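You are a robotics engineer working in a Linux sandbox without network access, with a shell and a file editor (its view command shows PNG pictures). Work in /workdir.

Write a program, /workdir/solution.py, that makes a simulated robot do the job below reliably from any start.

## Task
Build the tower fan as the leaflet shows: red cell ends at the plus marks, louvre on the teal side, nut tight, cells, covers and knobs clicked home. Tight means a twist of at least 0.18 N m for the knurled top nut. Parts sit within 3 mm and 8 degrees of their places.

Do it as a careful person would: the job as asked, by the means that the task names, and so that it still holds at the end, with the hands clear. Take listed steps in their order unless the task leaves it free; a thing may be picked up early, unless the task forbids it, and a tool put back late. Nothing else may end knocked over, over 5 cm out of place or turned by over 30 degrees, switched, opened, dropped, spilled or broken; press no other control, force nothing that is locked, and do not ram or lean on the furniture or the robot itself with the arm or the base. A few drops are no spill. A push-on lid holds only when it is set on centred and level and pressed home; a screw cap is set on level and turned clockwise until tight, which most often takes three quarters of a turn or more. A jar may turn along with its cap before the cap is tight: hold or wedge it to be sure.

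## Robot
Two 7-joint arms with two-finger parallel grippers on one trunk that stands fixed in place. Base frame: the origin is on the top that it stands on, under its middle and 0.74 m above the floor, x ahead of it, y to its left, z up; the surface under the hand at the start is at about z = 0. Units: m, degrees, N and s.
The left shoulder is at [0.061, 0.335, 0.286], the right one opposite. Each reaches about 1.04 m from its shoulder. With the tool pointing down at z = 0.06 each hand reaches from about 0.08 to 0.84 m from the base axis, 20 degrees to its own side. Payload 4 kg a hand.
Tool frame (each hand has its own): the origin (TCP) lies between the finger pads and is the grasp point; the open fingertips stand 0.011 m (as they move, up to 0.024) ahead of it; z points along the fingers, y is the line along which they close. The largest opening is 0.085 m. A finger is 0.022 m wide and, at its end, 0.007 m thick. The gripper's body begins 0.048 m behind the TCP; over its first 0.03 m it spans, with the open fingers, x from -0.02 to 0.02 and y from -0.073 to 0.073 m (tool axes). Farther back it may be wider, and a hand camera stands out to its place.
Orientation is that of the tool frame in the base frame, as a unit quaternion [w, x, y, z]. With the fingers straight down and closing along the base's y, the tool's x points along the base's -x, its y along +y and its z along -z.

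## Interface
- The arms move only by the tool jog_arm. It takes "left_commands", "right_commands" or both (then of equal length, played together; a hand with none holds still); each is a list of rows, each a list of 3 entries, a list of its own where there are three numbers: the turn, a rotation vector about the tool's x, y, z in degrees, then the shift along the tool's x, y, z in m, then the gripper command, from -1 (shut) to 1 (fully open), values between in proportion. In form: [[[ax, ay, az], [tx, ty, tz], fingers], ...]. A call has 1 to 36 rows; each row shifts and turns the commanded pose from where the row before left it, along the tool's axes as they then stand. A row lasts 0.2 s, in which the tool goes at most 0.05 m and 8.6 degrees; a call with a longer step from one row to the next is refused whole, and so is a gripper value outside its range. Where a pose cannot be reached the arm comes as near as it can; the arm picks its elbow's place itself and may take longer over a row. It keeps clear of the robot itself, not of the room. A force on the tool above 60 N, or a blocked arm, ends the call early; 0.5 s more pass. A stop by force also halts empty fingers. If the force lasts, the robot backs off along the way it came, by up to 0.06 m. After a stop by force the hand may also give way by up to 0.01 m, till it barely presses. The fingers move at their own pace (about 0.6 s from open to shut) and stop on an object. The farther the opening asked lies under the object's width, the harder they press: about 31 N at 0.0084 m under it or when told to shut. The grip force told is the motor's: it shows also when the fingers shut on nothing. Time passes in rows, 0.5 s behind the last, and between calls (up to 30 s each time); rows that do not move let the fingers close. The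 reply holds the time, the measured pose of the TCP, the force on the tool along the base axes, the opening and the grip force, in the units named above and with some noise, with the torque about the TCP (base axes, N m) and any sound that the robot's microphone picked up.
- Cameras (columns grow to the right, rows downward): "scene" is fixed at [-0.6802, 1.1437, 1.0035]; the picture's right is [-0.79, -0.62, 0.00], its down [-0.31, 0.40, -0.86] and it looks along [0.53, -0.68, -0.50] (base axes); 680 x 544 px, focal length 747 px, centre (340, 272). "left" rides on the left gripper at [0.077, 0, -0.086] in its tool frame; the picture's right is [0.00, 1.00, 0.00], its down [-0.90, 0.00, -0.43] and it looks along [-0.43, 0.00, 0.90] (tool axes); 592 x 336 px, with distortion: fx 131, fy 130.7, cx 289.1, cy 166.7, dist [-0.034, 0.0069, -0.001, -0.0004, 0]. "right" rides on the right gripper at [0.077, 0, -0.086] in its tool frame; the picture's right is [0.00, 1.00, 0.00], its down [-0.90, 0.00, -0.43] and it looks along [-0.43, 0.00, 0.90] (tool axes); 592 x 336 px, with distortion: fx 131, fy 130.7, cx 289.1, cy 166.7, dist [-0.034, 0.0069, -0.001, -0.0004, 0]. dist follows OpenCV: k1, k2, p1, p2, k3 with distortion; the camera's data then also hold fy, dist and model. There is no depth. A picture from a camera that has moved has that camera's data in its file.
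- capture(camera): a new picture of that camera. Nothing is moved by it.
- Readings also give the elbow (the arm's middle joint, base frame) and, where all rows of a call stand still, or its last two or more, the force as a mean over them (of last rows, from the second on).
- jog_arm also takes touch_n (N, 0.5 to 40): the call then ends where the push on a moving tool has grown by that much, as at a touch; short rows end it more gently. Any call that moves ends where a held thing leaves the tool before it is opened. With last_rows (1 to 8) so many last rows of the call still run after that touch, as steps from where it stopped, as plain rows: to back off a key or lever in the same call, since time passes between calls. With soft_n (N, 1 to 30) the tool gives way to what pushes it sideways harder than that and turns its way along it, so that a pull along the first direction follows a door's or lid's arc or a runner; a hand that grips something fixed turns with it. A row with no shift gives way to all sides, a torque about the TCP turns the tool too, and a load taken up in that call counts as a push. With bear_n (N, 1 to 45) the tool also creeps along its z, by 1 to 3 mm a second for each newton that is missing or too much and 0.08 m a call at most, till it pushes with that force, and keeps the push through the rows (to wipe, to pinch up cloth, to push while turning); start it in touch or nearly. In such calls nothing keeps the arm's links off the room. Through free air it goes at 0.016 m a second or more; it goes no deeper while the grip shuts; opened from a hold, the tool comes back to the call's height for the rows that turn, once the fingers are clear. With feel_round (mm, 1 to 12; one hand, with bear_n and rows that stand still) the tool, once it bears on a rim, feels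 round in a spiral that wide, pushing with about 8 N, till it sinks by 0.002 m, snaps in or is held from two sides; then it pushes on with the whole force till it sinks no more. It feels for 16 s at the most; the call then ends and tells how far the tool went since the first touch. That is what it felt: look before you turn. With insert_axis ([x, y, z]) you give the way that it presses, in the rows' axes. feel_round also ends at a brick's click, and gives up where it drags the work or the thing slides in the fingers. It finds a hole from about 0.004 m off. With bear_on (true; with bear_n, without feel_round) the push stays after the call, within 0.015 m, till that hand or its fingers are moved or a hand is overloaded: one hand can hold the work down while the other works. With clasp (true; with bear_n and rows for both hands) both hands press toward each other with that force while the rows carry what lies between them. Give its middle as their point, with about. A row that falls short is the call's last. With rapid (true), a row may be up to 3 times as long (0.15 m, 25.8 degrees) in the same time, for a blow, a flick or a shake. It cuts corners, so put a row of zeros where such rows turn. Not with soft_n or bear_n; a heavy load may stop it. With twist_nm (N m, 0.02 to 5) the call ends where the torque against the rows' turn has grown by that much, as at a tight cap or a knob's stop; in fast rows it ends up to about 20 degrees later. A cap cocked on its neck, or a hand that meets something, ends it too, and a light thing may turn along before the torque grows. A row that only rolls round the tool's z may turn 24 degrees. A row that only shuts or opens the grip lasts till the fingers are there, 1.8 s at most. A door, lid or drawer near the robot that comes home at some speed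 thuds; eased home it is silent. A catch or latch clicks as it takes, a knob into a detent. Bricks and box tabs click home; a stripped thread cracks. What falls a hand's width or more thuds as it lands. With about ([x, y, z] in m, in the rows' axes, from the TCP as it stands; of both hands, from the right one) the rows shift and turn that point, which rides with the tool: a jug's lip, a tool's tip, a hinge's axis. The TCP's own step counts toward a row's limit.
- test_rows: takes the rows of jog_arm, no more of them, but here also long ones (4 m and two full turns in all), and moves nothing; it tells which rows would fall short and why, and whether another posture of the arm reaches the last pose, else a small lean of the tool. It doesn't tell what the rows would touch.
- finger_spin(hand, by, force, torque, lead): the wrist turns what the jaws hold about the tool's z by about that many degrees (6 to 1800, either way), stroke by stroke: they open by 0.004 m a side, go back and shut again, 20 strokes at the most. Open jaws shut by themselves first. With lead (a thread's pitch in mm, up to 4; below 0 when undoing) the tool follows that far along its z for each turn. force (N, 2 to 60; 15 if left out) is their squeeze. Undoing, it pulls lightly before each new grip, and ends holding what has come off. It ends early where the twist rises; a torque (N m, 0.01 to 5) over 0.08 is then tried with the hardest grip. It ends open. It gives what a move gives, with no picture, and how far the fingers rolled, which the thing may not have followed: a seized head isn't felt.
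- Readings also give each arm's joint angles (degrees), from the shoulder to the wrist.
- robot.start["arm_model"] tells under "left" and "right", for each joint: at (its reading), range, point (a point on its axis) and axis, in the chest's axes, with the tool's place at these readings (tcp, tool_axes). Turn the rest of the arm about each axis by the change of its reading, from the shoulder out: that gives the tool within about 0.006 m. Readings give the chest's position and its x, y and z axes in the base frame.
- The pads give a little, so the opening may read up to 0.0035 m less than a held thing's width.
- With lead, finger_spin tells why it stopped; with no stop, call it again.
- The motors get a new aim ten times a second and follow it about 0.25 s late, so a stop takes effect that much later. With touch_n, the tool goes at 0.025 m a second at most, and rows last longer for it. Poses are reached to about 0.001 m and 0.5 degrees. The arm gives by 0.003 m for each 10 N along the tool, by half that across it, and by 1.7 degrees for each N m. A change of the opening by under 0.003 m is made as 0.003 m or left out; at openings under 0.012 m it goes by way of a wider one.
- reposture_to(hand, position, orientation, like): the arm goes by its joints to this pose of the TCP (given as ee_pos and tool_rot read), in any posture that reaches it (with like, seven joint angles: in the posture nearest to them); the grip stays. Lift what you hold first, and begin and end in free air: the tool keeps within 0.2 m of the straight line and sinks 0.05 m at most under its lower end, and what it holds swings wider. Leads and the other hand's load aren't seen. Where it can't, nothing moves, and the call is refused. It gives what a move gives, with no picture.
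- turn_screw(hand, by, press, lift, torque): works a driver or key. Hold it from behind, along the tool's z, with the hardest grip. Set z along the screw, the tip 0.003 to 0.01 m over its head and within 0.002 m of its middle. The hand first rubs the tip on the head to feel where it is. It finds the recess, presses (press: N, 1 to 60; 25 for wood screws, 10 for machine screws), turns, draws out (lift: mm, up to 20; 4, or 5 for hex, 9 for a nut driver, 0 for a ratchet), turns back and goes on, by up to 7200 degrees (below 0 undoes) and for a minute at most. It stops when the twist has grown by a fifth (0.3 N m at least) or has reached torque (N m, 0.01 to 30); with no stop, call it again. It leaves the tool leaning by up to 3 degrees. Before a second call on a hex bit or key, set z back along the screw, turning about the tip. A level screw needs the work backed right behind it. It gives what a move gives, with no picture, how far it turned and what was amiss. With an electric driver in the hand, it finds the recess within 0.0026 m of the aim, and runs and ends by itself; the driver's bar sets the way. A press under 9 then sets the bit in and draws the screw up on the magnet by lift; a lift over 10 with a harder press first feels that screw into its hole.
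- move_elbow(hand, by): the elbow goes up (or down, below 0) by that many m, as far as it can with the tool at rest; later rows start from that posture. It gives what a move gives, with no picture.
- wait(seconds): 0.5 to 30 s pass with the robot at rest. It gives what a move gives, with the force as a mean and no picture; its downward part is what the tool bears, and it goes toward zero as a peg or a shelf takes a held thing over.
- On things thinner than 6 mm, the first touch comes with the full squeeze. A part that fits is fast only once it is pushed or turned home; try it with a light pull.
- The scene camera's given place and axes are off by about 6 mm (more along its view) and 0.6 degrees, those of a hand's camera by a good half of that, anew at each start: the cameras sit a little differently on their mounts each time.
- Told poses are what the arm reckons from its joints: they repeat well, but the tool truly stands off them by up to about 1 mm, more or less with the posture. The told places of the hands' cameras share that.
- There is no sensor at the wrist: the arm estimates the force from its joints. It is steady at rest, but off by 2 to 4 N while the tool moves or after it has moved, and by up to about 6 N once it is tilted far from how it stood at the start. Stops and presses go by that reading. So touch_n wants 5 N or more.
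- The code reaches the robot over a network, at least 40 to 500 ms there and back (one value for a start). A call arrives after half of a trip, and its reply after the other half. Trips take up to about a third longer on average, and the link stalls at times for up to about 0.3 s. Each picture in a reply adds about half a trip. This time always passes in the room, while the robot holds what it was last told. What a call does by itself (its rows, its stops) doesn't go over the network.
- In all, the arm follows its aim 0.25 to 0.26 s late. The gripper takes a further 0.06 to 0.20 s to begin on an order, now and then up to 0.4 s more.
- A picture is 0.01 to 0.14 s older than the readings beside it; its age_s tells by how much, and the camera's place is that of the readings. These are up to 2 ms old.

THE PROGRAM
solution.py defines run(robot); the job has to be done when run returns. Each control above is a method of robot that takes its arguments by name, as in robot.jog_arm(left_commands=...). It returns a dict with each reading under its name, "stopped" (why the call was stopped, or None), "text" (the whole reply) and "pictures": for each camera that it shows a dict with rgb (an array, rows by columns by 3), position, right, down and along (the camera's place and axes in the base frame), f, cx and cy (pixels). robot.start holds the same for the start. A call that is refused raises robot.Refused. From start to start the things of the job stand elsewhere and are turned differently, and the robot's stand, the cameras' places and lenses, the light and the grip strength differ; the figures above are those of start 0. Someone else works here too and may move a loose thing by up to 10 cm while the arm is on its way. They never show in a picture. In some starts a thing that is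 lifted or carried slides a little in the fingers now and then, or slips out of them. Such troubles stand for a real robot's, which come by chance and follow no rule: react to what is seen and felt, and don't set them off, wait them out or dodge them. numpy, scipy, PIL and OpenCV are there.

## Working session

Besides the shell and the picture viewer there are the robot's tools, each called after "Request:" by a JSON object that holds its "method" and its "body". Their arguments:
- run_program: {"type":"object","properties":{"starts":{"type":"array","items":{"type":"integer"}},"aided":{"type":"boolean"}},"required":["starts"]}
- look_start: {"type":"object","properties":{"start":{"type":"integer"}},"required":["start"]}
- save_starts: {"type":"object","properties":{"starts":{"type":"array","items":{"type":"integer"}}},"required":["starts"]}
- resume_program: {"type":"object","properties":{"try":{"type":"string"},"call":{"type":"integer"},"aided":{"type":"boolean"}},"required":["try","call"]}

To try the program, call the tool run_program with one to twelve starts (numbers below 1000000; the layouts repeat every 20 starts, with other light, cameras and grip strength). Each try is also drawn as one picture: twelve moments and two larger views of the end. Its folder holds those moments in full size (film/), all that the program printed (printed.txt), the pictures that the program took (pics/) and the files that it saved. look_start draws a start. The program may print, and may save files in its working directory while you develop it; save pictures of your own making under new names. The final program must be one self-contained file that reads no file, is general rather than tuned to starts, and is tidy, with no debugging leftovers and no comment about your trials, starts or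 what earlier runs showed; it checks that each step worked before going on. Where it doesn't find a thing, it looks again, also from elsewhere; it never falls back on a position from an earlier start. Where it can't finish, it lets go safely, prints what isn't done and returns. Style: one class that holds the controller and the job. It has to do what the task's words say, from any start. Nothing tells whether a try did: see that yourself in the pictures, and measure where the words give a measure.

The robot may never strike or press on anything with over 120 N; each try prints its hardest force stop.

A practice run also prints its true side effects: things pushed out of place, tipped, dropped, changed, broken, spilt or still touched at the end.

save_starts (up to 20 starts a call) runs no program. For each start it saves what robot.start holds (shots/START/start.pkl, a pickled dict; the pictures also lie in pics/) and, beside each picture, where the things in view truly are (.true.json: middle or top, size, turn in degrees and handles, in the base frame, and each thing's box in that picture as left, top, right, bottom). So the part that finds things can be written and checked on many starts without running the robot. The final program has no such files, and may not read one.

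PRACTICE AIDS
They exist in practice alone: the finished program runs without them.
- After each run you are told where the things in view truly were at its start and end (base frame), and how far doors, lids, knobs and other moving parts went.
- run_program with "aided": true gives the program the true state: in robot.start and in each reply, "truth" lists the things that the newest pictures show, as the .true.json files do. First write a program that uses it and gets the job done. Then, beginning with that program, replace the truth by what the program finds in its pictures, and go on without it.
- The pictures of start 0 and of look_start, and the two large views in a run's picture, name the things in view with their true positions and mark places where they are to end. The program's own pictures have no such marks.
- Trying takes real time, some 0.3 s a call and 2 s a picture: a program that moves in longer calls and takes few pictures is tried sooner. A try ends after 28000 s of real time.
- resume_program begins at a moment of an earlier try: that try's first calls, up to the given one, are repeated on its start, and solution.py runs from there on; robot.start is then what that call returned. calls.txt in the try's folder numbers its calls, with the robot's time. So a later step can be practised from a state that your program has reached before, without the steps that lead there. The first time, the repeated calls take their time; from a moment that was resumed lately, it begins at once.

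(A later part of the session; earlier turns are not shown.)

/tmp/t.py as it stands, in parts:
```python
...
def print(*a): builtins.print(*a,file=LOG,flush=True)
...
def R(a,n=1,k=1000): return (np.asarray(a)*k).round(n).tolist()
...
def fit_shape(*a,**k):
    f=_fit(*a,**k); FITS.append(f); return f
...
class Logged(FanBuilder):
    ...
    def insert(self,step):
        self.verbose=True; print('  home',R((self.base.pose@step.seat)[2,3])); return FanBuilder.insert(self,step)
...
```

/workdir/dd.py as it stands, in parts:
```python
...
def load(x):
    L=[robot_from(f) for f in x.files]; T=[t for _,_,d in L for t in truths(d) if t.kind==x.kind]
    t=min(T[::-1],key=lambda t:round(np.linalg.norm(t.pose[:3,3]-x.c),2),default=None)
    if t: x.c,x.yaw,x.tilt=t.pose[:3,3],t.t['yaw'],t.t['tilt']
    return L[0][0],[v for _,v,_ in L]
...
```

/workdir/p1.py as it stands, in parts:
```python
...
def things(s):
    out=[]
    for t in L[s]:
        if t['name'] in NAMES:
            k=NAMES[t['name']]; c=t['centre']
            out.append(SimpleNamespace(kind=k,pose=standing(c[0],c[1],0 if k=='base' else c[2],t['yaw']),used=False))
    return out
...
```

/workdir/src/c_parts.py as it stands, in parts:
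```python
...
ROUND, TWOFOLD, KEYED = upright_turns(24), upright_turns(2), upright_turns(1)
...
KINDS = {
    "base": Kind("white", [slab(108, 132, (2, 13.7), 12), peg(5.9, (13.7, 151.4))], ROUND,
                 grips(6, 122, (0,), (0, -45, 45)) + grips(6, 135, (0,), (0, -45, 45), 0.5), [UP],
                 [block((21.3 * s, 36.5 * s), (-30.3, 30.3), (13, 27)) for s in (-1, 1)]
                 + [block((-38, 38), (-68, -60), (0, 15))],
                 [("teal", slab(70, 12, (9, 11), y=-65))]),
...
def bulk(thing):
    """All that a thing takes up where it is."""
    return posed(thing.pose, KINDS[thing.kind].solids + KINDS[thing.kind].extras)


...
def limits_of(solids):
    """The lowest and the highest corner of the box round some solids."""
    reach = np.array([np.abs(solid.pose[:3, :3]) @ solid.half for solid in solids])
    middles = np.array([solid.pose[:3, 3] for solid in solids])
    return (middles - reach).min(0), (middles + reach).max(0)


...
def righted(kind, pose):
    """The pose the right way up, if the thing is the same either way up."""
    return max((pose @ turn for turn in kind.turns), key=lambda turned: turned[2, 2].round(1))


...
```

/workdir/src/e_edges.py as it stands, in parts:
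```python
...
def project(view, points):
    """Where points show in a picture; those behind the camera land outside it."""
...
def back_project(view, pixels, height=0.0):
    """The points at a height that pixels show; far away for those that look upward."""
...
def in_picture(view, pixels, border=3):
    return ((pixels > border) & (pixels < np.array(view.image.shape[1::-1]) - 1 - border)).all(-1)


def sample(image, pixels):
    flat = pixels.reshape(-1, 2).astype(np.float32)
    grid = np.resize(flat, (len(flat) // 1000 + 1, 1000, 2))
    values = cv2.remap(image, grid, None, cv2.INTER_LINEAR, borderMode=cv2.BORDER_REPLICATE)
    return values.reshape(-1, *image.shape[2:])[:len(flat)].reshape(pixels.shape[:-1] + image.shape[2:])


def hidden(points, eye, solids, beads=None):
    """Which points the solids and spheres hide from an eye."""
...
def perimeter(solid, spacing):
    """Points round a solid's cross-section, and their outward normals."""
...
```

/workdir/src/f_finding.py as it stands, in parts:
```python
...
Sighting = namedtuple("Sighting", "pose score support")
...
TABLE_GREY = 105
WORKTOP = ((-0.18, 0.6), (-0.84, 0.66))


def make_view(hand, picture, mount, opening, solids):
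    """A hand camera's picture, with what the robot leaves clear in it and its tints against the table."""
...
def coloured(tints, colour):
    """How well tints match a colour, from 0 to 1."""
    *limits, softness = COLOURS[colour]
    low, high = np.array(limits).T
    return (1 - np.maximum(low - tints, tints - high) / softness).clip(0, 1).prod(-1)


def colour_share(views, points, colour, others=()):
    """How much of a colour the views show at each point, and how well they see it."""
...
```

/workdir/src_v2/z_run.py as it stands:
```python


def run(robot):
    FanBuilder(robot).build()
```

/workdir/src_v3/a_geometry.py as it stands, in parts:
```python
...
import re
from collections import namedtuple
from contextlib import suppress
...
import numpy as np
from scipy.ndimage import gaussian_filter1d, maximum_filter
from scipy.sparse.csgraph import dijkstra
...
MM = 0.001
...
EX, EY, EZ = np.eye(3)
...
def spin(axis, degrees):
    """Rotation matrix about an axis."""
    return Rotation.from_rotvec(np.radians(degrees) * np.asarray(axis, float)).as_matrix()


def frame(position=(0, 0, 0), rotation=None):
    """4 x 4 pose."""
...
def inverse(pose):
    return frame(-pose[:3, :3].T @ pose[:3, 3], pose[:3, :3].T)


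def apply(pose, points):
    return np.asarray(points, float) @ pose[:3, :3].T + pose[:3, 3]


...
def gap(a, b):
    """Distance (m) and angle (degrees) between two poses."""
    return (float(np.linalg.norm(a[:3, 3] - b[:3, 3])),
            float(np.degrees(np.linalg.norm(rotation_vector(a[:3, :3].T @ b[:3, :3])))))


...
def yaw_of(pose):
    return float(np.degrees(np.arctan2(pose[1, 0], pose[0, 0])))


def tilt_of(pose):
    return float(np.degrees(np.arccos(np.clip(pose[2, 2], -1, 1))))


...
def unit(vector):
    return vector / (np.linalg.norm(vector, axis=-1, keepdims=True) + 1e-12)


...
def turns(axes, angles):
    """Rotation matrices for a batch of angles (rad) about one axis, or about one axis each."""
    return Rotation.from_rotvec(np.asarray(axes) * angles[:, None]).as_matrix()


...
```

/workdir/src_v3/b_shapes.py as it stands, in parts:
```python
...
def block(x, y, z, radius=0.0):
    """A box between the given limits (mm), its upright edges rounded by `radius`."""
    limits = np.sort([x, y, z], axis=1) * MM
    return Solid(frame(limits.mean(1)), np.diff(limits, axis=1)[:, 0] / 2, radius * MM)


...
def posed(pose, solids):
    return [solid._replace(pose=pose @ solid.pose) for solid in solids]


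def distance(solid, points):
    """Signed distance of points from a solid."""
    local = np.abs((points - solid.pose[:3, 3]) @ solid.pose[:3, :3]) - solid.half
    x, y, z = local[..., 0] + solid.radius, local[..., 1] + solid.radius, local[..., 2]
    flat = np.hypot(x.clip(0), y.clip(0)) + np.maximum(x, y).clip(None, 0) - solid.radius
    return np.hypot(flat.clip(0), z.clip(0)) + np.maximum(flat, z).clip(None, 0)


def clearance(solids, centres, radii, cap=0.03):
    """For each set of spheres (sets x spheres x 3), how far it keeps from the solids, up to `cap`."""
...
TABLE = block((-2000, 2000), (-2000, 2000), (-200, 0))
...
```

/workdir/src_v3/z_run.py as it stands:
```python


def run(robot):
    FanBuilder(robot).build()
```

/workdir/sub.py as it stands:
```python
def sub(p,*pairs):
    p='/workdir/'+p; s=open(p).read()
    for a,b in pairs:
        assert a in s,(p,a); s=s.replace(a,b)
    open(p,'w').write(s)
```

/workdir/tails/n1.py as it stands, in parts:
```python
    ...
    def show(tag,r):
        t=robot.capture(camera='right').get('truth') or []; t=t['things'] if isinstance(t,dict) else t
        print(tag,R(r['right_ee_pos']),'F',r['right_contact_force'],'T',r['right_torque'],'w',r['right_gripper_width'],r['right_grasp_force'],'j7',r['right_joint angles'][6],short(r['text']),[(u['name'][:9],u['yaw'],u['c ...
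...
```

View /workdir/v/a.png

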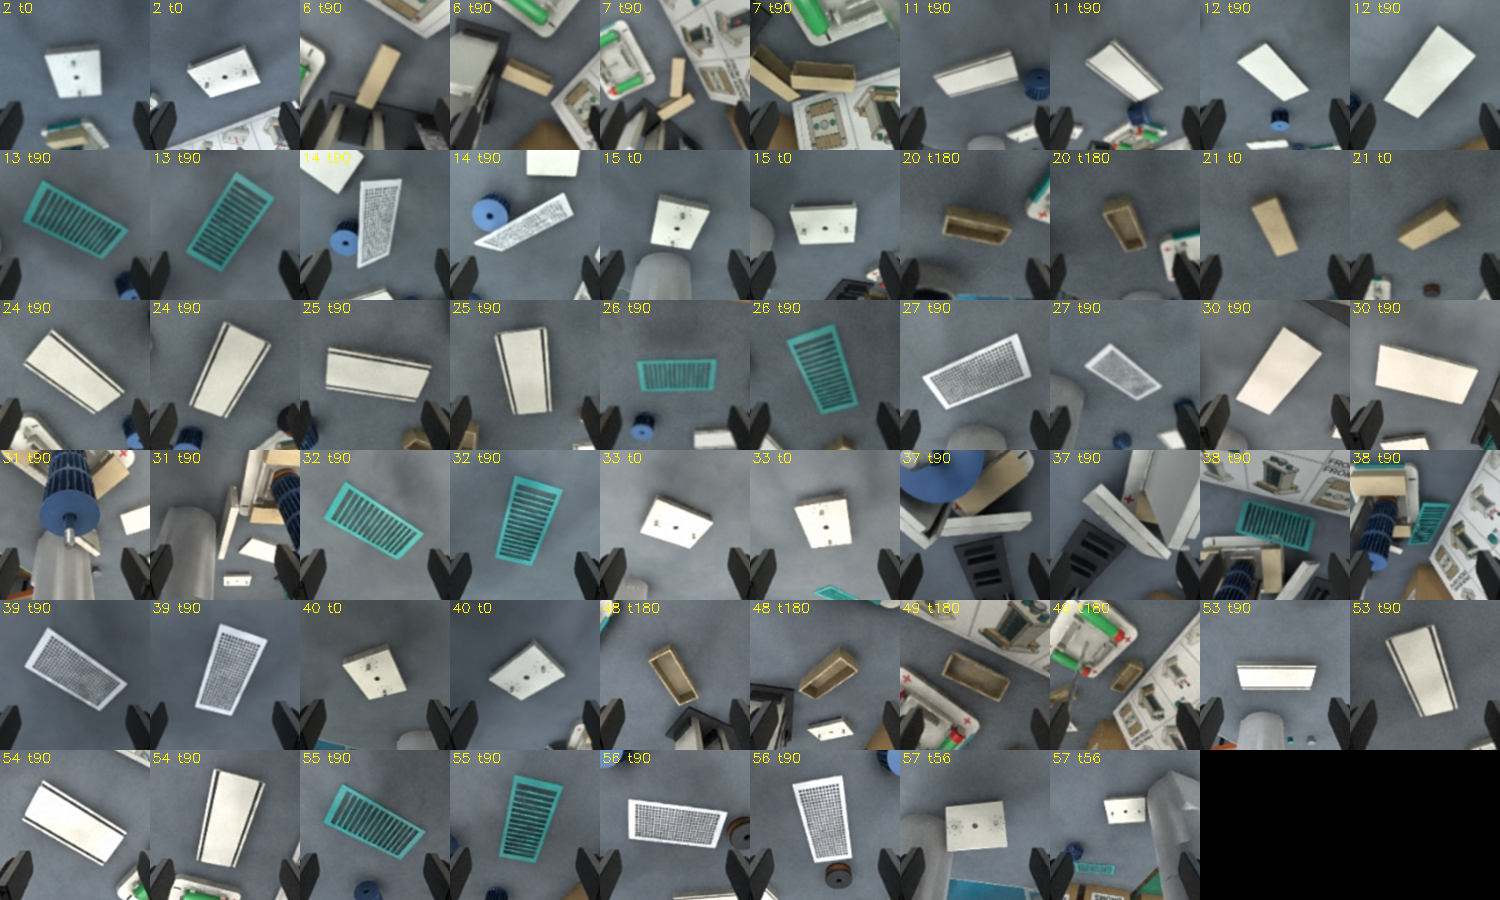

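```bash
cd /workdir && export OMP_NUM_THREADS=1 OPENBLAS_NUM_THREADS=1 && cat > src/g_strays.py <<'EOF'


# ---------------------------------------------------------------- finding a part that lies anyhow

# What a part may look like from any side, in light or shade, where that differs from its colour from above.
ANY_SIDE = {"cover": "tan", "motor": "grey", "nut": "grey"}
# The face of a part that is plain while the one opposite is not: its direction, and half its size (mm).
PLAIN_FACES = {"cover": (EZ, (33, 11, 11)), "knob": (EZ, (3.5, 3.5, 7)), "nut": (EZ, (6, 6, 10)), "side": (EX, (5, 24, 50))}
FLIPS = [frame(rotation=spin(axis, 180)) for axis in (EX, EY, EZ)]
VOXEL = 4 * MM


def surprise(view, colour, things, room):
    """For each pixel, how much better a colour explains it than the table and the known things do, from -1 to 1."""
    size = view.image.shape[1::-1]
    pixels = 2.0 * np.indices((size[1] // 2, size[0] // 2))[::-1].transpose(1, 2, 0) + 0.5
    points = back_project(view, pixels)

    def covered(solids):
        mask = hidden(points, view.pose[:3, 3], solids).reshape(pixels.shape[:2])
        return cv2.resize(cv2.dilate(mask.astype(np.float32), np.ones((3, 3))), size)

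    table = coloured(view.tint, "table")
    match = coloured(view.tint, colour) * (1 - 0.7 * table)
    explained = np.maximum(np.maximum(table, 0.7 * coloured(view.tint, "shadow")), covered(room + OFF_THE_TABLE))
    for thing in things:
        if in_picture(view, project(view, thing.pose[:3, 3]), -100):
            kind = KINDS[thing.kind]
            looks = np.maximum(coloured(view.tint, kind.colour), coloured(view.tint, ANY_SIDE.get(thing.kind, kind.colour)))
            explained = np.maximum(explained, covered(bulk(thing)) * np.maximum(looks, 0.4))
            for spot_colour, solid in kind.spots:
                explained = np.maximum(explained, covered(posed(thing.pose, [solid])) * coloured(view.tint, spot_colour))
    return cv2.GaussianBlur((match - explained).astype(np.float32), (0, 0), 1.0)


def surprise_in_space(views, maps, grid, others):
    """The views' mean surprise at each point of a grid; low inside known things."""
    points = grid.reshape(-1, 3)
    pixels = [project(view, points) for view in views]
    values = np.array([sample(image, at) for image, at in zip(maps, pixels)])
    seen = np.array([in_picture(view, at) * sample(view.clear, at) for view, at in zip(views, pixels)])
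    open_points = np.flatnonzero((values * seen).max(0) > -0.1)
    for k, view in enumerate(views):
        seen[k, open_points] *= ~hidden(points[open_points], view.pose[:3, 3], others)
    result = ((values * seen).sum(0) - 0.1) / (seen.sum(0) + 0.7)
    inside = clearance(others, points[open_points, None], np.zeros(1), VOXEL) < -MM
    result[open_points[inside]] = -1
    return result.reshape(grid.shape[:3])


def is_round(solid):
    return solid.radius >= solid.half[0]


def levelled(kind, pose):
    """A round part spun about its axis, so that its y is level."""
    axis = pose[:3, :3] @ kind.solids[0].pose[:3, 2]
    if not is_round(kind.solids[0]) or abs(axis[2]) > 0.99:
        return pose
    y = unit(np.cross(EZ, axis))
    axes = (axis, y, np.cross(axis, y)) if kind.turns is KEYED else (np.cross(y, axis), y, axis)
    return frame(pose[:3, 3], np.column_stack(axes))


def filling_poses(kind, space, corner, count):
    """Unlike poses in which a part takes in much of the surprise in a space, each with how much."""
    rng, body = np.random.default_rng(3), kind.solids[0]
    points = apply(body.pose, rng.uniform(-1, 1, (400, 3)) * body.half)
    points = points[distance(body, points) < 0][:70]
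    size = np.linalg.norm(body.half)

    def fill(places, rotations):
        index = (points @ rotations.transpose(0, 2, 1) + places[:, None] - corner) / VOXEL
        return map_coordinates(space, index.transpose(2, 0, 1), order=1, cval=-1.0).mean(1)

    odds = gaussian_filter(space, body.half.min() / VOXEL / 2).clip(0.01).ravel() ** 4
    places = corner + VOXEL * np.column_stack(np.unravel_index(rng.choice(odds.size, 12000, p=odds / odds.sum()), space.shape))
    rotations = Rotation.random(len(places), rng).as_matrix()
    rotations[::2] = turns(EZ, rng.uniform(0, 7, 6000)) @ np.array(kind.rests)[rng.integers(len(kind.rests), size=6000)]
    keep = np.argsort(-fill(places, rotations))[:400]
    places, rotations = places[keep], rotations[keep]
    best = fill(places, rotations)
    for stride in np.geomspace(size / 6, MM, 60):
        there = places + rng.normal(0, stride, places.shape)
        turned = Rotation.from_rotvec(rng.normal(0, stride / size, places.shape)).as_matrix() @ rotations
        values = fill(there, turned)
        better = values > best
        places[better], rotations[better], best[better] = there[better], turned[better], values[better]
    found = []
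    for k in np.argsort(-best):
        pose = frame(places[k], rotations[k])
        if len(found) < count and not any(alike(body, pose, other) for other in found):
            found.append(pose)
    return found, lambda pose: float(fill(pose[None, :3, 3], pose[None, :3, :3])[0])


def alike(solid, a, b):
    """Whether a solid takes up much the same room at two poses."""
    cosines = np.abs(np.diag((a @ solid.pose)[:3, :3].T @ (b @ solid.pose)[:3, :3]))
    turned = cosines[2 if is_round(solid) else 0:].min() < np.cos(min(0.4, 0.007 / solid.half.max()))
    return not turned and np.linalg.norm(a[:3, 3] - b[:3, 3]) < 7 * MM


def roughness(views, pose, normal, half, others):
    """How unevenly bright a face of a part looks, from 0 to 1; 0.5 if it does not show."""
    grid = np.array(list(itertools.product(np.linspace(-1, 1, 13), repeat=2)))
    axis = np.abs(normal).argmax()
    points = apply(pose, np.insert(grid, axis, normal[axis], axis=1) * half * MM)
    total, weights = 0.025, 0.05
    for view in views:
        eye, pixels = view.pose[:3, 3], project(view, points)
        seen = in_picture(view, pixels) & ~hidden(points, eye, others + view.solids, view.beads)
        weight = max(unit(eye - points.mean(0)) @ pose[:3, :3] @ normal - 0.3, 0) * seen.mean() ** 4
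        if weight:
            total, weights = total + weight * min(sample(view.tint, pixels[seen])[:, 2].std() / 0.16, 1), weights + weight
    return total / weights


def right_way_round(views, name, pose, others):
    """How well the marks that tell a part's ends or faces apart agree with a pose, from -1 to 1."""
    if name in PLAIN_FACES:
        normal, half = PLAIN_FACES[name]
        return roughness(views, pose, -normal, half, others) - roughness(views, pose, normal, half, others)
    return sum(colour_share(views, apply(pose, solid.pose[None, :3, 3]), colour, others)[0][0]
               for colour, solid in KINDS[name].spots if colour == "red")


def find_stray(views, name, place, reach, things, room):
    """The best sighting, within `reach` of a place, of a part that may lie anyhow and on anything."""
    kind, others = KINDS[name], [solid for thing in things for solid in bulk(thing)]
    maps = [surprise(view, ANY_SIDE.get(name, kind.colour), things, room) for view in views]
    corner = np.r_[place[:2] - reach, -VOXEL]
    grid = corner + VOXEL * np.indices([int(2 * reach / VOXEL)] * 2 + [50]).transpose(1, 2, 3, 0)
    poses, fill = filling_poses(kind, surprise_in_space(views, maps, grid, others + [TABLE]), corner, 30)

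    def fitted(pose, spread):
        fit = fit_shape(views, kind.solids, pose, spread, others, rounds=3)
        support = fit.support * fit.count / (fit.count + 15)
        return Sighting(fit.pose, support + 0.5 * fill(fit.pose), support)

    swing = min(14, 0.25 / np.linalg.norm(kind.solids[0].half))
    best = max((fitted(pose, (3, 3, 3) + (swing,) * 3) for pose in poses), key=lambda seen: seen.score)
    ways_round = [fitted(best.pose @ flip, (2, 2, 2) + (swing / 2,) * 3) for flip in FLIPS] + [best]
    best = max(ways_round, key=lambda seen: seen.score + 0.3 * right_way_round(views, name, seen.pose, others))
    return best._replace(pose=levelled(kind, righted(kind, best.pose)))
EOF
cat > /tmp/e.py <<'EOF'
from sub import sub
sub('src/a_geometry.py',("import gaussian_filter1d, maximum_filter","import gaussian_filter, gaussian_filter1d, map_coordinates, maximum_filter"))
sub('src/f_finding.py',
('''    "pale":''','''    "shadow": ((-0.04, 0.04), (-0.04, 0.04), (-0.8, 0), (0.05, 0.05, 0.2)),
    "grey": ((-0.05, 0.3), (-0.4, 0.05), (-9, 9), (0.08, 0.08, 1)),
    "tan": ((0.1, 0.4), (-0.8, -0.24), (-1, 9), (0.08, 0.06, 0.4)),
    "pale":'''),
("WORKTOP = ((-0.18, 0.6), (-0.84, 0.66))\n","WORKTOP = ((-0.18, 0.6), (-0.84, 0.66))\nOFF_THE_TABLE = [block((-9e5, -150), (-9e5, 9e5), (-9e5, 2))] + [\n    block((-9e5, 9e5), y, (-9e5, 2)) for y in ((-9e5, -810), (630, 9e5))]\n"))
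EOF
python /tmp/e.py; cat > st.py <<'EOF'
exec(open('/workdir/dd.py').read())
sel=sys.argv[1].split(','); part=int(sys.argv[2]); ims=[]
for i,x in list(enumerate(D))[part::2] if part<2 else enumerate(D):
    if not(x.kind in sel or str(i) in sel or sel==['all']): continue
    s,V=load(x); t=time.time(); K=KINDS[x.kind]
    near=gap(frame(x.c),s.base.pose)[0]<0.16 or x.c[2]>.05
    f=find_stray(V,x.kind,x.c+(.01,-.01,0),0.13 if near else 0.09,s.things,s.room[1:])
    tl=tilt_of(f.pose); dy=(yaw_of(f.pose)-x.yaw+180)%360-180
    print(i,x.kind,len(V),'z',R(x.c[2],0),'s %.2f sup %.2f'%(f.score,f.support),'err',R(f.pose[:3,3]-x.c,0),'tilt %.0f/%.0f'%(tl,x.tilt),'dyaw %.0f'%dy if not is_round(K.solids[0]) or x.kind=='cell' else '','rw %.1f'%right_way_round(V,x.kind,f.pose,s.others()),'%.0fs'%(time.time()-t),flush=True)
    pickle.dump(f.pose,open(f'/tmp/st{i}.pk','wb'))
EOF
(python st.py all 0 > /tmp/s0.txt 2>&1 &  python st.py all 1 > /tmp/s1.txt 2>&1; wait); cat /tmp/s0.txt /tmp/s1.txt | sed 's/\.0\([],]\)/\1/g' | sort -k2,2 -k1,1n
```

```text
18 cell 5 z 9.0 s 0.82 sup 0.47 err [1, -0, 1] tilt 0/106 dyaw -1 rw 1.0 13s
19 cell 5 z 9.0 s 0.87 sup 0.54 err [0, 1, 1] tilt 1/176 dyaw 0 rw 0.8 8s
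6 cover 5 z 15.0 s 1.05 sup 0.65 err [2, 0, -0] tilt 89/90 dyaw 180 rw 0.3 12s
7 cover 5 z 15.0 s 0.84 sup 0.60 err [1, -2, -1] tilt 89/90 dyaw 0 rw 0.4 13s
20 cover 5 z 11.0 s 0.85 sup 0.46 err [1, -0, 1] tilt 174/180 dyaw 180 rw 0.5 10s
21 cover 5 z 11.0 s 1.04 sup 0.62 err [1, -0, -0] tilt 1/0 dyaw 179 rw 0.3 7s
48 cover 5 z 11.0 s 1.00 sup 0.64 err [-0, 1, 1] tilt 180/180 dyaw 180 rw 0.5 11s
49 cover 5 z 11.0 s 0.96 sup 0.62 err [-1, 0, 2] tilt 174/180 dyaw -0 rw 0.5 12s
9 drum 5 z 20.0 s 0.85 sup 0.45 err [1, -1, -1] tilt 91/90  rw 0.0 14s
10 drum 5 z 16.0 s 0.86 sup 0.45 err [1, 0, -0] tilt 2/0  rw 0.0 9s
22 drum 5 z 20.0 s 0.89 sup 0.48 err [-0, -1, -1] tilt 86/90  rw 0.0 6s
23 drum 5 z 16.0 s 0.91 sup 0.50 err [0, -0, 0] tilt 0/0  rw 0.0 7s
50 drum 5 z 20.0 s 0.94 sup 0.54 err [0, 0, -1] tilt 89/90  rw 0.0 9s
51 drum 5 z 16.0 s 1.00 sup 0.59 err [0, 0, 0] tilt 0/0  rw 0.0 9s
52 drum 5 z 16.0 s 1.01 sup 0.61 err [0, 1, 0] tilt 0/0  rw 0.0 9s
1 knob 5 z 7.0 s 0.90 sup 0.53 err [-1, 1, -0] tilt 4/0  rw 0.4 14s
4 knob 5 z 7.0 s 0.87 sup 0.48 err [-1, 0, -1] tilt 3/0  rw 0.4 8s
5 knob 5 z 8.0 s 0.86 sup 0.47 err [-1, 1, -0] tilt 94/90  rw 0.6 8s
17 knob 5 z 8.0 s 0.89 sup 0.50 err [-32, 92, -1] tilt 1/90  rw 0.3 13s
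28 knob 5 z 7.0 s -0.02 sup 0.01 err [-65, -51, 13] tilt 69/0  rw 0.3 7s
29 knob 5 z 7.0 s 0.90 sup 0.56 err [0, 0, 0] tilt 2/0  rw 0.3 7s
35 knob 5 z 7.0 s 1.01 sup 0.61 err [-2, -1, 1] tilt 1/0  rw 0.4 8s
36 knob 5 z 7.0 s 1.02 sup 0.63 err [-1, -1, 1] tilt 2/0  rw 0.4 8s
43 knob 5 z 7.0 s 1.00 sup 0.61 err [-1, 0, 2] tilt 179/180  rw 0.5 16s
44 knob 5 z 8.0 s 0.83 sup 0.53 err [1, -2, 0] tilt 92/90  rw 0.1 10s
46 knob 5 z 8.0 s 0.91 sup 0.52 err [-1, -1, 0] tilt 91/90  rw 0.5 8s
47 knob 5 z 8.0 s 0.98 sup 0.58 err [-1, -2, 0] tilt 90/90  rw 0.4 8s
59 knob 5 z 7.0 s 1.03 sup 0.63 err [0, 0, -0] tilt 1/0  rw 0.4 10s
13 louvre 5 z 2.0 s 1.15 sup 0.75 err [1, 1, 1] tilt 90/90 dyaw 0 rw 0.0 9s
26 louvre 5 z 2.0 s 1.14 sup 0.73 err [0, -0, 0] tilt 90/90 dyaw 180 rw 0.0 7s
32 louvre 5 z 2.0 s 1.04 sup 0.66 err [-1, -1, 1] tilt 90/90 dyaw -180 rw 0.0 8s
38 louvre 5 z 11.0 s 1.00 sup 0.69 err [1, -0, 1] tilt 90/90 dyaw -0 rw 0.0 15s
55 louvre 5 z 2.0 s 1.15 sup 0.75 err [-1, 0, 0] tilt 90/90 dyaw -180 rw 0.0 9s
14 mesh 5 z 19.0 s 1.25 sup 0.90 err [0, -2, 0] tilt 90/90 dyaw 0 rw 0.0 10s
27 mesh 4 z 2.0 s 1.15 sup 0.89 err [0, -1, 0] tilt 90/90 dyaw 180 rw 0.0 5s
39 mesh 5 z 2.0 s 1.15 sup 0.91 err [1, 0, -0] tilt 90/90 dyaw 0 rw 0.0 9s
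56 mesh 5 z 2.0 s 1.06 sup 0.90 err [-0, 1, 0] tilt 90/90 dyaw -0 rw 0.0 9s
8 motor 5 z 9.0 s 0.70 sup 0.55 err [1, 0, 0] tilt 1/0  rw 0.0 7s
0 nut 5 z 150.0 s 0.71 sup 0.57 err [-1, 0, 0] tilt 3/0  rw 0.4 15s
3 nut 5 z 13.0 s 0.60 sup 0.37 err [-1, 0, 0] tilt 86/90  rw 0.5 15s
16 nut 5 z 12.0 s 0.63 sup 0.35 err [1, 1, 1] tilt 67/60  rw 0.5 10s
34 nut 5 z 10.0 s 0.78 sup 0.49 err [-2, -0, 1] tilt 2/0  rw 0.3 9s
41 nut 5 z 13.0 s 0.47 sup 0.16 err [-45, -62, 121] tilt 144/90  rw -0.0 7s
42 nut 5 z 150.0 s 0.71 sup 0.56 err [-1, 1, 0] tilt 3/0  rw 0.3 17s
45 nut 5 z 150.0 s 0.75 sup 0.59 err [-2, -1, 1] tilt 2/0  rw 0.4 16s
58 nut 5 z 13.0 s 0.61 sup 0.40 err [-0, 1, -0] tilt 92/90  rw 0.5 9s
2 plate 5 z 11.0 s 1.07 sup 0.65 err [-0, 0, 1] tilt 1/0 dyaw 0 rw 0.0 10s
15 plate 5 z 11.0 s 1.19 sup 0.77 err [-0, -2, -5] tilt 179/0 dyaw -180 rw 0.0 10s
33 plate 5 z 11.0 s 0.87 sup 0.63 err [-1, -0, 1] tilt 0/0 dyaw 179 rw 0.0 9s
40 plate 5 z 11.0 s 1.06 sup 0.64 err [-0, -1, 1] tilt 0/0 dyaw -0 rw 0.0 9s
57 plate 4 z 30.0 s 0.91 sup 0.53 err [-21, -12, -16] tilt 165/56 dyaw -180 rw 0.0 7s
11 side 5 z 5.0 s 1.12 sup 0.70 err [-0, -2, 0] tilt 90/90 dyaw 114 rw 0.5 12s
12 side 5 z 5.0 s 1.06 sup 0.67 err [1, -1, 1] tilt 90/90 dyaw -51 rw 0.2 11s
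24 side 5 z 5.0 s 1.19 sup 0.78 err [-0, -1, 1] tilt 90/90 dyaw 169 rw 0.5 8s
25 side 5 z 5.0 s 1.18 sup 0.77 err [1, -0, 1] tilt 90/90 dyaw 99 rw 0.5 8s
30 side 5 z 5.0 s 1.13 sup 0.76 err [-1, 1, 1] tilt 90/90 dyaw 170 rw 0.2 10s
31 side 4 z 27.0 s 0.85 sup 0.69 err [-1, 0, 1] tilt 90/90 dyaw -1 rw 0.3 11s
37 side 5 z 24.0 s 1.16 sup 0.78 err [1, -0, -0] tilt 90/90 dyaw 0 rw 0.5 18s
53 side 5 z 5.0 s 1.19 sup 0.79 err [0, -0, 1] tilt 90/90 dyaw 32 rw 0.5 11s
54 side 5 z 5.0 s 1.19 sup 0.84 err [0, 1, 1] tilt 90/90 dyaw 12 rw 0.5 11s
```

```bash
cd /workdir && export OMP_NUM_THREADS=1 OPENBLAS_NUM_THREADS=1 && cat > /tmp/e.py <<'EOF'
from sub import sub
sub('src/g_strays.py',
("((values * seen).sum(0) - 0.1) / (seen.sum(0) + 0.7)","((values * seen).sum(0) - 0.25) / (seen.sum(0) + 1.2)"),
("""    keep = np.argsort(-fill(places, rotations))[:400]
""","""    keep = spread_out(places, fill(places, rotations), 2 * size, 100)[:400]
"""),
("""    for k in np.argsort(-best):
        pose = frame(places[k], rotations[k])
        if len(found) < count and not any(alike(body, pose, other) for other in found):
            found.append(pose)
""","""    for k in np.argsort(-best):
        pose = frame(places[k], rotations[k])
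        near = [other for other in found if np.linalg.norm(other[:3, 3] - places[k]) < size]
        if len(found) < count and len(near) < count / 2 and not any(alike(body, pose, other) for other in near):
            found.append(pose)
"""),
('''def alike(''','''def spread_out(places, values, spacing, most):
    """The indices of places from the best on, with no more than `most` in any cube of some size."""
    counts, result = Counter(), []
    for k in np.argsort(-values):
        cube = tuple(places[k] // spacing)
        counts[cube] += 1
        if counts[cube] <= most:
            result.append(k)
    return result


def unrest(kind, pose, others):
    """By how much a part at a pose would float, or lie inside other things."""
    rims = [(solid.pose, perimeter(solid, 5 * MM)[0], z) for solid in posed(pose, kind.solids + kind.extras)
            for z in np.linspace(-1, 1, 5) * solid.half[2]]
    points = np.vstack([apply(at, np.insert(rim, 2, z, axis=1)) for at, rim, z in rims])
    return abs(min(distance(solid, points).min() for solid in others + [TABLE]))


def alike('''),
("""        return Sighting(fit.pose, support + 0.5 * fill(fit.pose), support)
""","""        doubt = np.clip(unrest(kind, fit.pose, others) / (30 * MM) - 0.07, 0, 0.15)
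        return Sighting(fit.pose, support + 0.5 * fill(fit.pose) - doubt, support)
"""),
("""fitted(best.pose @ flip, (2, 2, 2) + (swing / 2,) * 3) for flip in FLIPS]""","""fitted(best.pose @ flip, (2, 2, 2) + (swing / 2,) * 3) for flip in flips]"""),
("""    ways_round =""","""    middle = frame(np.mean(limits_of(kind.solids), axis=0))
    flips = [middle @ frame(rotation=spin(axis, 180)) @ inverse(middle) for axis in (EX, EY, EZ)]
    ways_round ="""),
("FLIPS = [frame(rotation=spin(axis, 180)) for axis in (EX, EY, EZ)]\n",""),
("""    if name in PLAIN_FACES:
""","""    if name == "plate":
        return fit_shape(views, KINDS[name].extras[:2], pose, (1, 1, 1, 0, 0, 0), others + posed(pose, KINDS[name].solids)).support
    if name in PLAIN_FACES:
"""))
sub('src/a_geometry.py',("from collections import namedtuple","from collections import Counter, namedtuple"))
EOF
python /tmp/e.py; K=nut,plate,knob,cover,37,38,31; (python st.py $K 0 > /tmp/s0.txt 2>&1 &  python st.py $K 1 > /tmp/s1.txt 2>&1; wait); cat /tmp/s0.txt /tmp/s1.txt | sed 's/\.0\([],]\)/\1/g' | sort -k2,2 -k1,1n | grep -v "knob.*err \[-\?[0-2], -\?[0-2], -\?[0-2]\] tilt [0-9]/0"
```

```text
6 cover 5 z 15.0 s 1.01 sup 0.65 err [2, 0, -0] tilt 89/90 dyaw 180 rw 0.3 13s
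7 cover 5 z 15.0 s 0.82 sup 0.61 err [1, -2, -1] tilt 89/90 dyaw 0 rw 0.4 13s
20 cover 5 z 11.0 s 0.80 sup 0.46 err [1, -0, 1] tilt 175/180 dyaw 179 rw 0.5 10s
21 cover 5 z 11.0 s 0.92 sup 0.55 err [1, -1, -0] tilt 2/0 dyaw 0 rw 0.3 8s
48 cover 5 z 11.0 s 0.95 sup 0.63 err [-1, 0, 1] tilt 177/180 dyaw 180 rw 0.5 11s
49 cover 5 z 11.0 s 0.92 sup 0.62 err [-1, 0, 2] tilt 175/180 dyaw -0 rw 0.5 11s
5 knob 5 z 8.0 s 0.82 sup 0.46 err [-1, 1, -0] tilt 93/90  rw 0.6 8s
17 knob 5 z 8.0 s 0.84 sup 0.50 err [-32, 92, -1] tilt 1/90  rw 0.3 13s
28 knob 5 z 7.0 s -0.09 sup 0.01 err [-67, -90, 6] tilt 116/0  rw 0.3 10s
43 knob 5 z 7.0 s 0.96 sup 0.61 err [-1, 0, 2] tilt 179/180  rw 0.5 17s
44 knob 5 z 8.0 s 0.78 sup 0.52 err [1, -2, 0] tilt 92/90  rw 0.1 11s
46 knob 5 z 8.0 s 0.86 sup 0.51 err [-1, -1, 1] tilt 92/90  rw 0.5 9s
47 knob 5 z 8.0 s 0.93 sup 0.58 err [-1, -2, 0] tilt 90/90  rw 0.4 8s
38 louvre 5 z 11.0 s 0.64 sup 0.37 err [1, 8, 6] tilt 91/90 dyaw -1 rw 0.0 15s
0 nut 5 z 150.0 s 0.68 sup 0.57 err [-1, 0, 1] tilt 3/0  rw 0.4 18s
3 nut 5 z 13.0 s 0.57 sup 0.37 err [-1, 0, 0] tilt 84/90  rw 0.5 17s
16 nut 5 z 12.0 s 0.58 sup 0.33 err [1, 1, 0] tilt 68/60  rw 0.5 9s
34 nut 5 z 10.0 s 0.73 sup 0.49 err [-2, -0, 1] tilt 2/0  rw 0.3 9s
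41 nut 5 z 13.0 s 0.54 sup 0.40 err [1, -0, -1] tilt 91/90  rw 0.8 9s
42 nut 5 z 150.0 s 0.55 sup 0.42 err [-2, 2, 2] tilt 41/0  rw -0.2 16s
45 nut 5 z 150.0 s 0.72 sup 0.59 err [-1, -1, 1] tilt 3/0  rw 0.4 16s
58 nut 5 z 13.0 s 0.59 sup 0.41 err [-0, 1, -0] tilt 92/90  rw 0.5 10s
2 plate 5 z 11.0 s 1.02 sup 0.65 err [-0, 0, 1] tilt 1/0 dyaw 0 rw 0.7 11s
15 plate 5 z 11.0 s 1.14 sup 0.77 err [-0, -2, 1] tilt 0/0 dyaw 0 rw 0.7 10s
33 plate 5 z 11.0 s 0.83 sup 0.63 err [-0, -1, 1] tilt 1/0 dyaw -180 rw 0.7 8s
40 plate 5 z 11.0 s 1.01 sup 0.64 err [0, -1, 1] tilt 1/0 dyaw -0 rw 0.7 9s
57 plate 4 z 30.0 s 0.85 sup 0.52 err [-19, -9, -17] tilt 4/56 dyaw -179 rw 0.5 7s
31 side 4 z 27.0 s 0.80 sup 0.69 err [-1, 0, 1] tilt 90/90 dyaw -1 rw 0.3 13s
37 side 5 z 24.0 s 1.12 sup 0.78 err [1, -0, -0] tilt 90/90 dyaw 0 rw 0.5 18s
```

```bash
cd /workdir && ls && wc -l src/*.py && cat build.sh dev.sh && ls tails
```

```text
__pycache__
build.sh
c1.py
c2.py
c3.py
c4.py
c5.py
cal15L.npy
d1.py
dd.py
dev.py
dev.sh
e1.py
f1.py
f2.py
f3.py
h1.py
hb.py
hb2.py
ins.py
lay.py
lib0.py
mont.py
n1.py
off.py
p1.py
p2.py
pics
pl.py
rep.sh
runs
s1.py
s2.py
s3.py
s4.py
s5.py
s6.py
s7.py
s8.py
seg.sh
shots
solution.py
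src
src_v1
src_v2
src_v3
st.py
start0
sub.py
t1.py
t2.py
t3.py
t4.py
t5.py
t6.py
t7.py
t8.py
t9.py
tails
tr.py
v
v1.py
ver.py
  184 src/a_geometry.py
  129 src/b_shapes.py
  154 src/c_parts.py
  139 src/d_planning.py
  232 src/e_edges.py
  179 src/f_finding.py
  169 src/g_strays.py
  182 src/k_motion.py
  198 src/l_sight.py
   67 src/m_plan.py
  120 src/n_handling.py
  196 src/o_job.py
    4 src/z_run.py
 1953 total
#!/bin/bash
cd /workdir; cat src/[a-y]_*.py ${1:-src/z_run.py} > solution.py; python -m py_compile solution.py
#!/bin/bash
cd /workdir; cat tails/log.py tails/${1:-full}.py > /tmp/t.py && ./build.sh /tmp/t.py
common.py
drops.py
full.py
log.py
n1.py
x1.py
x2.py
```

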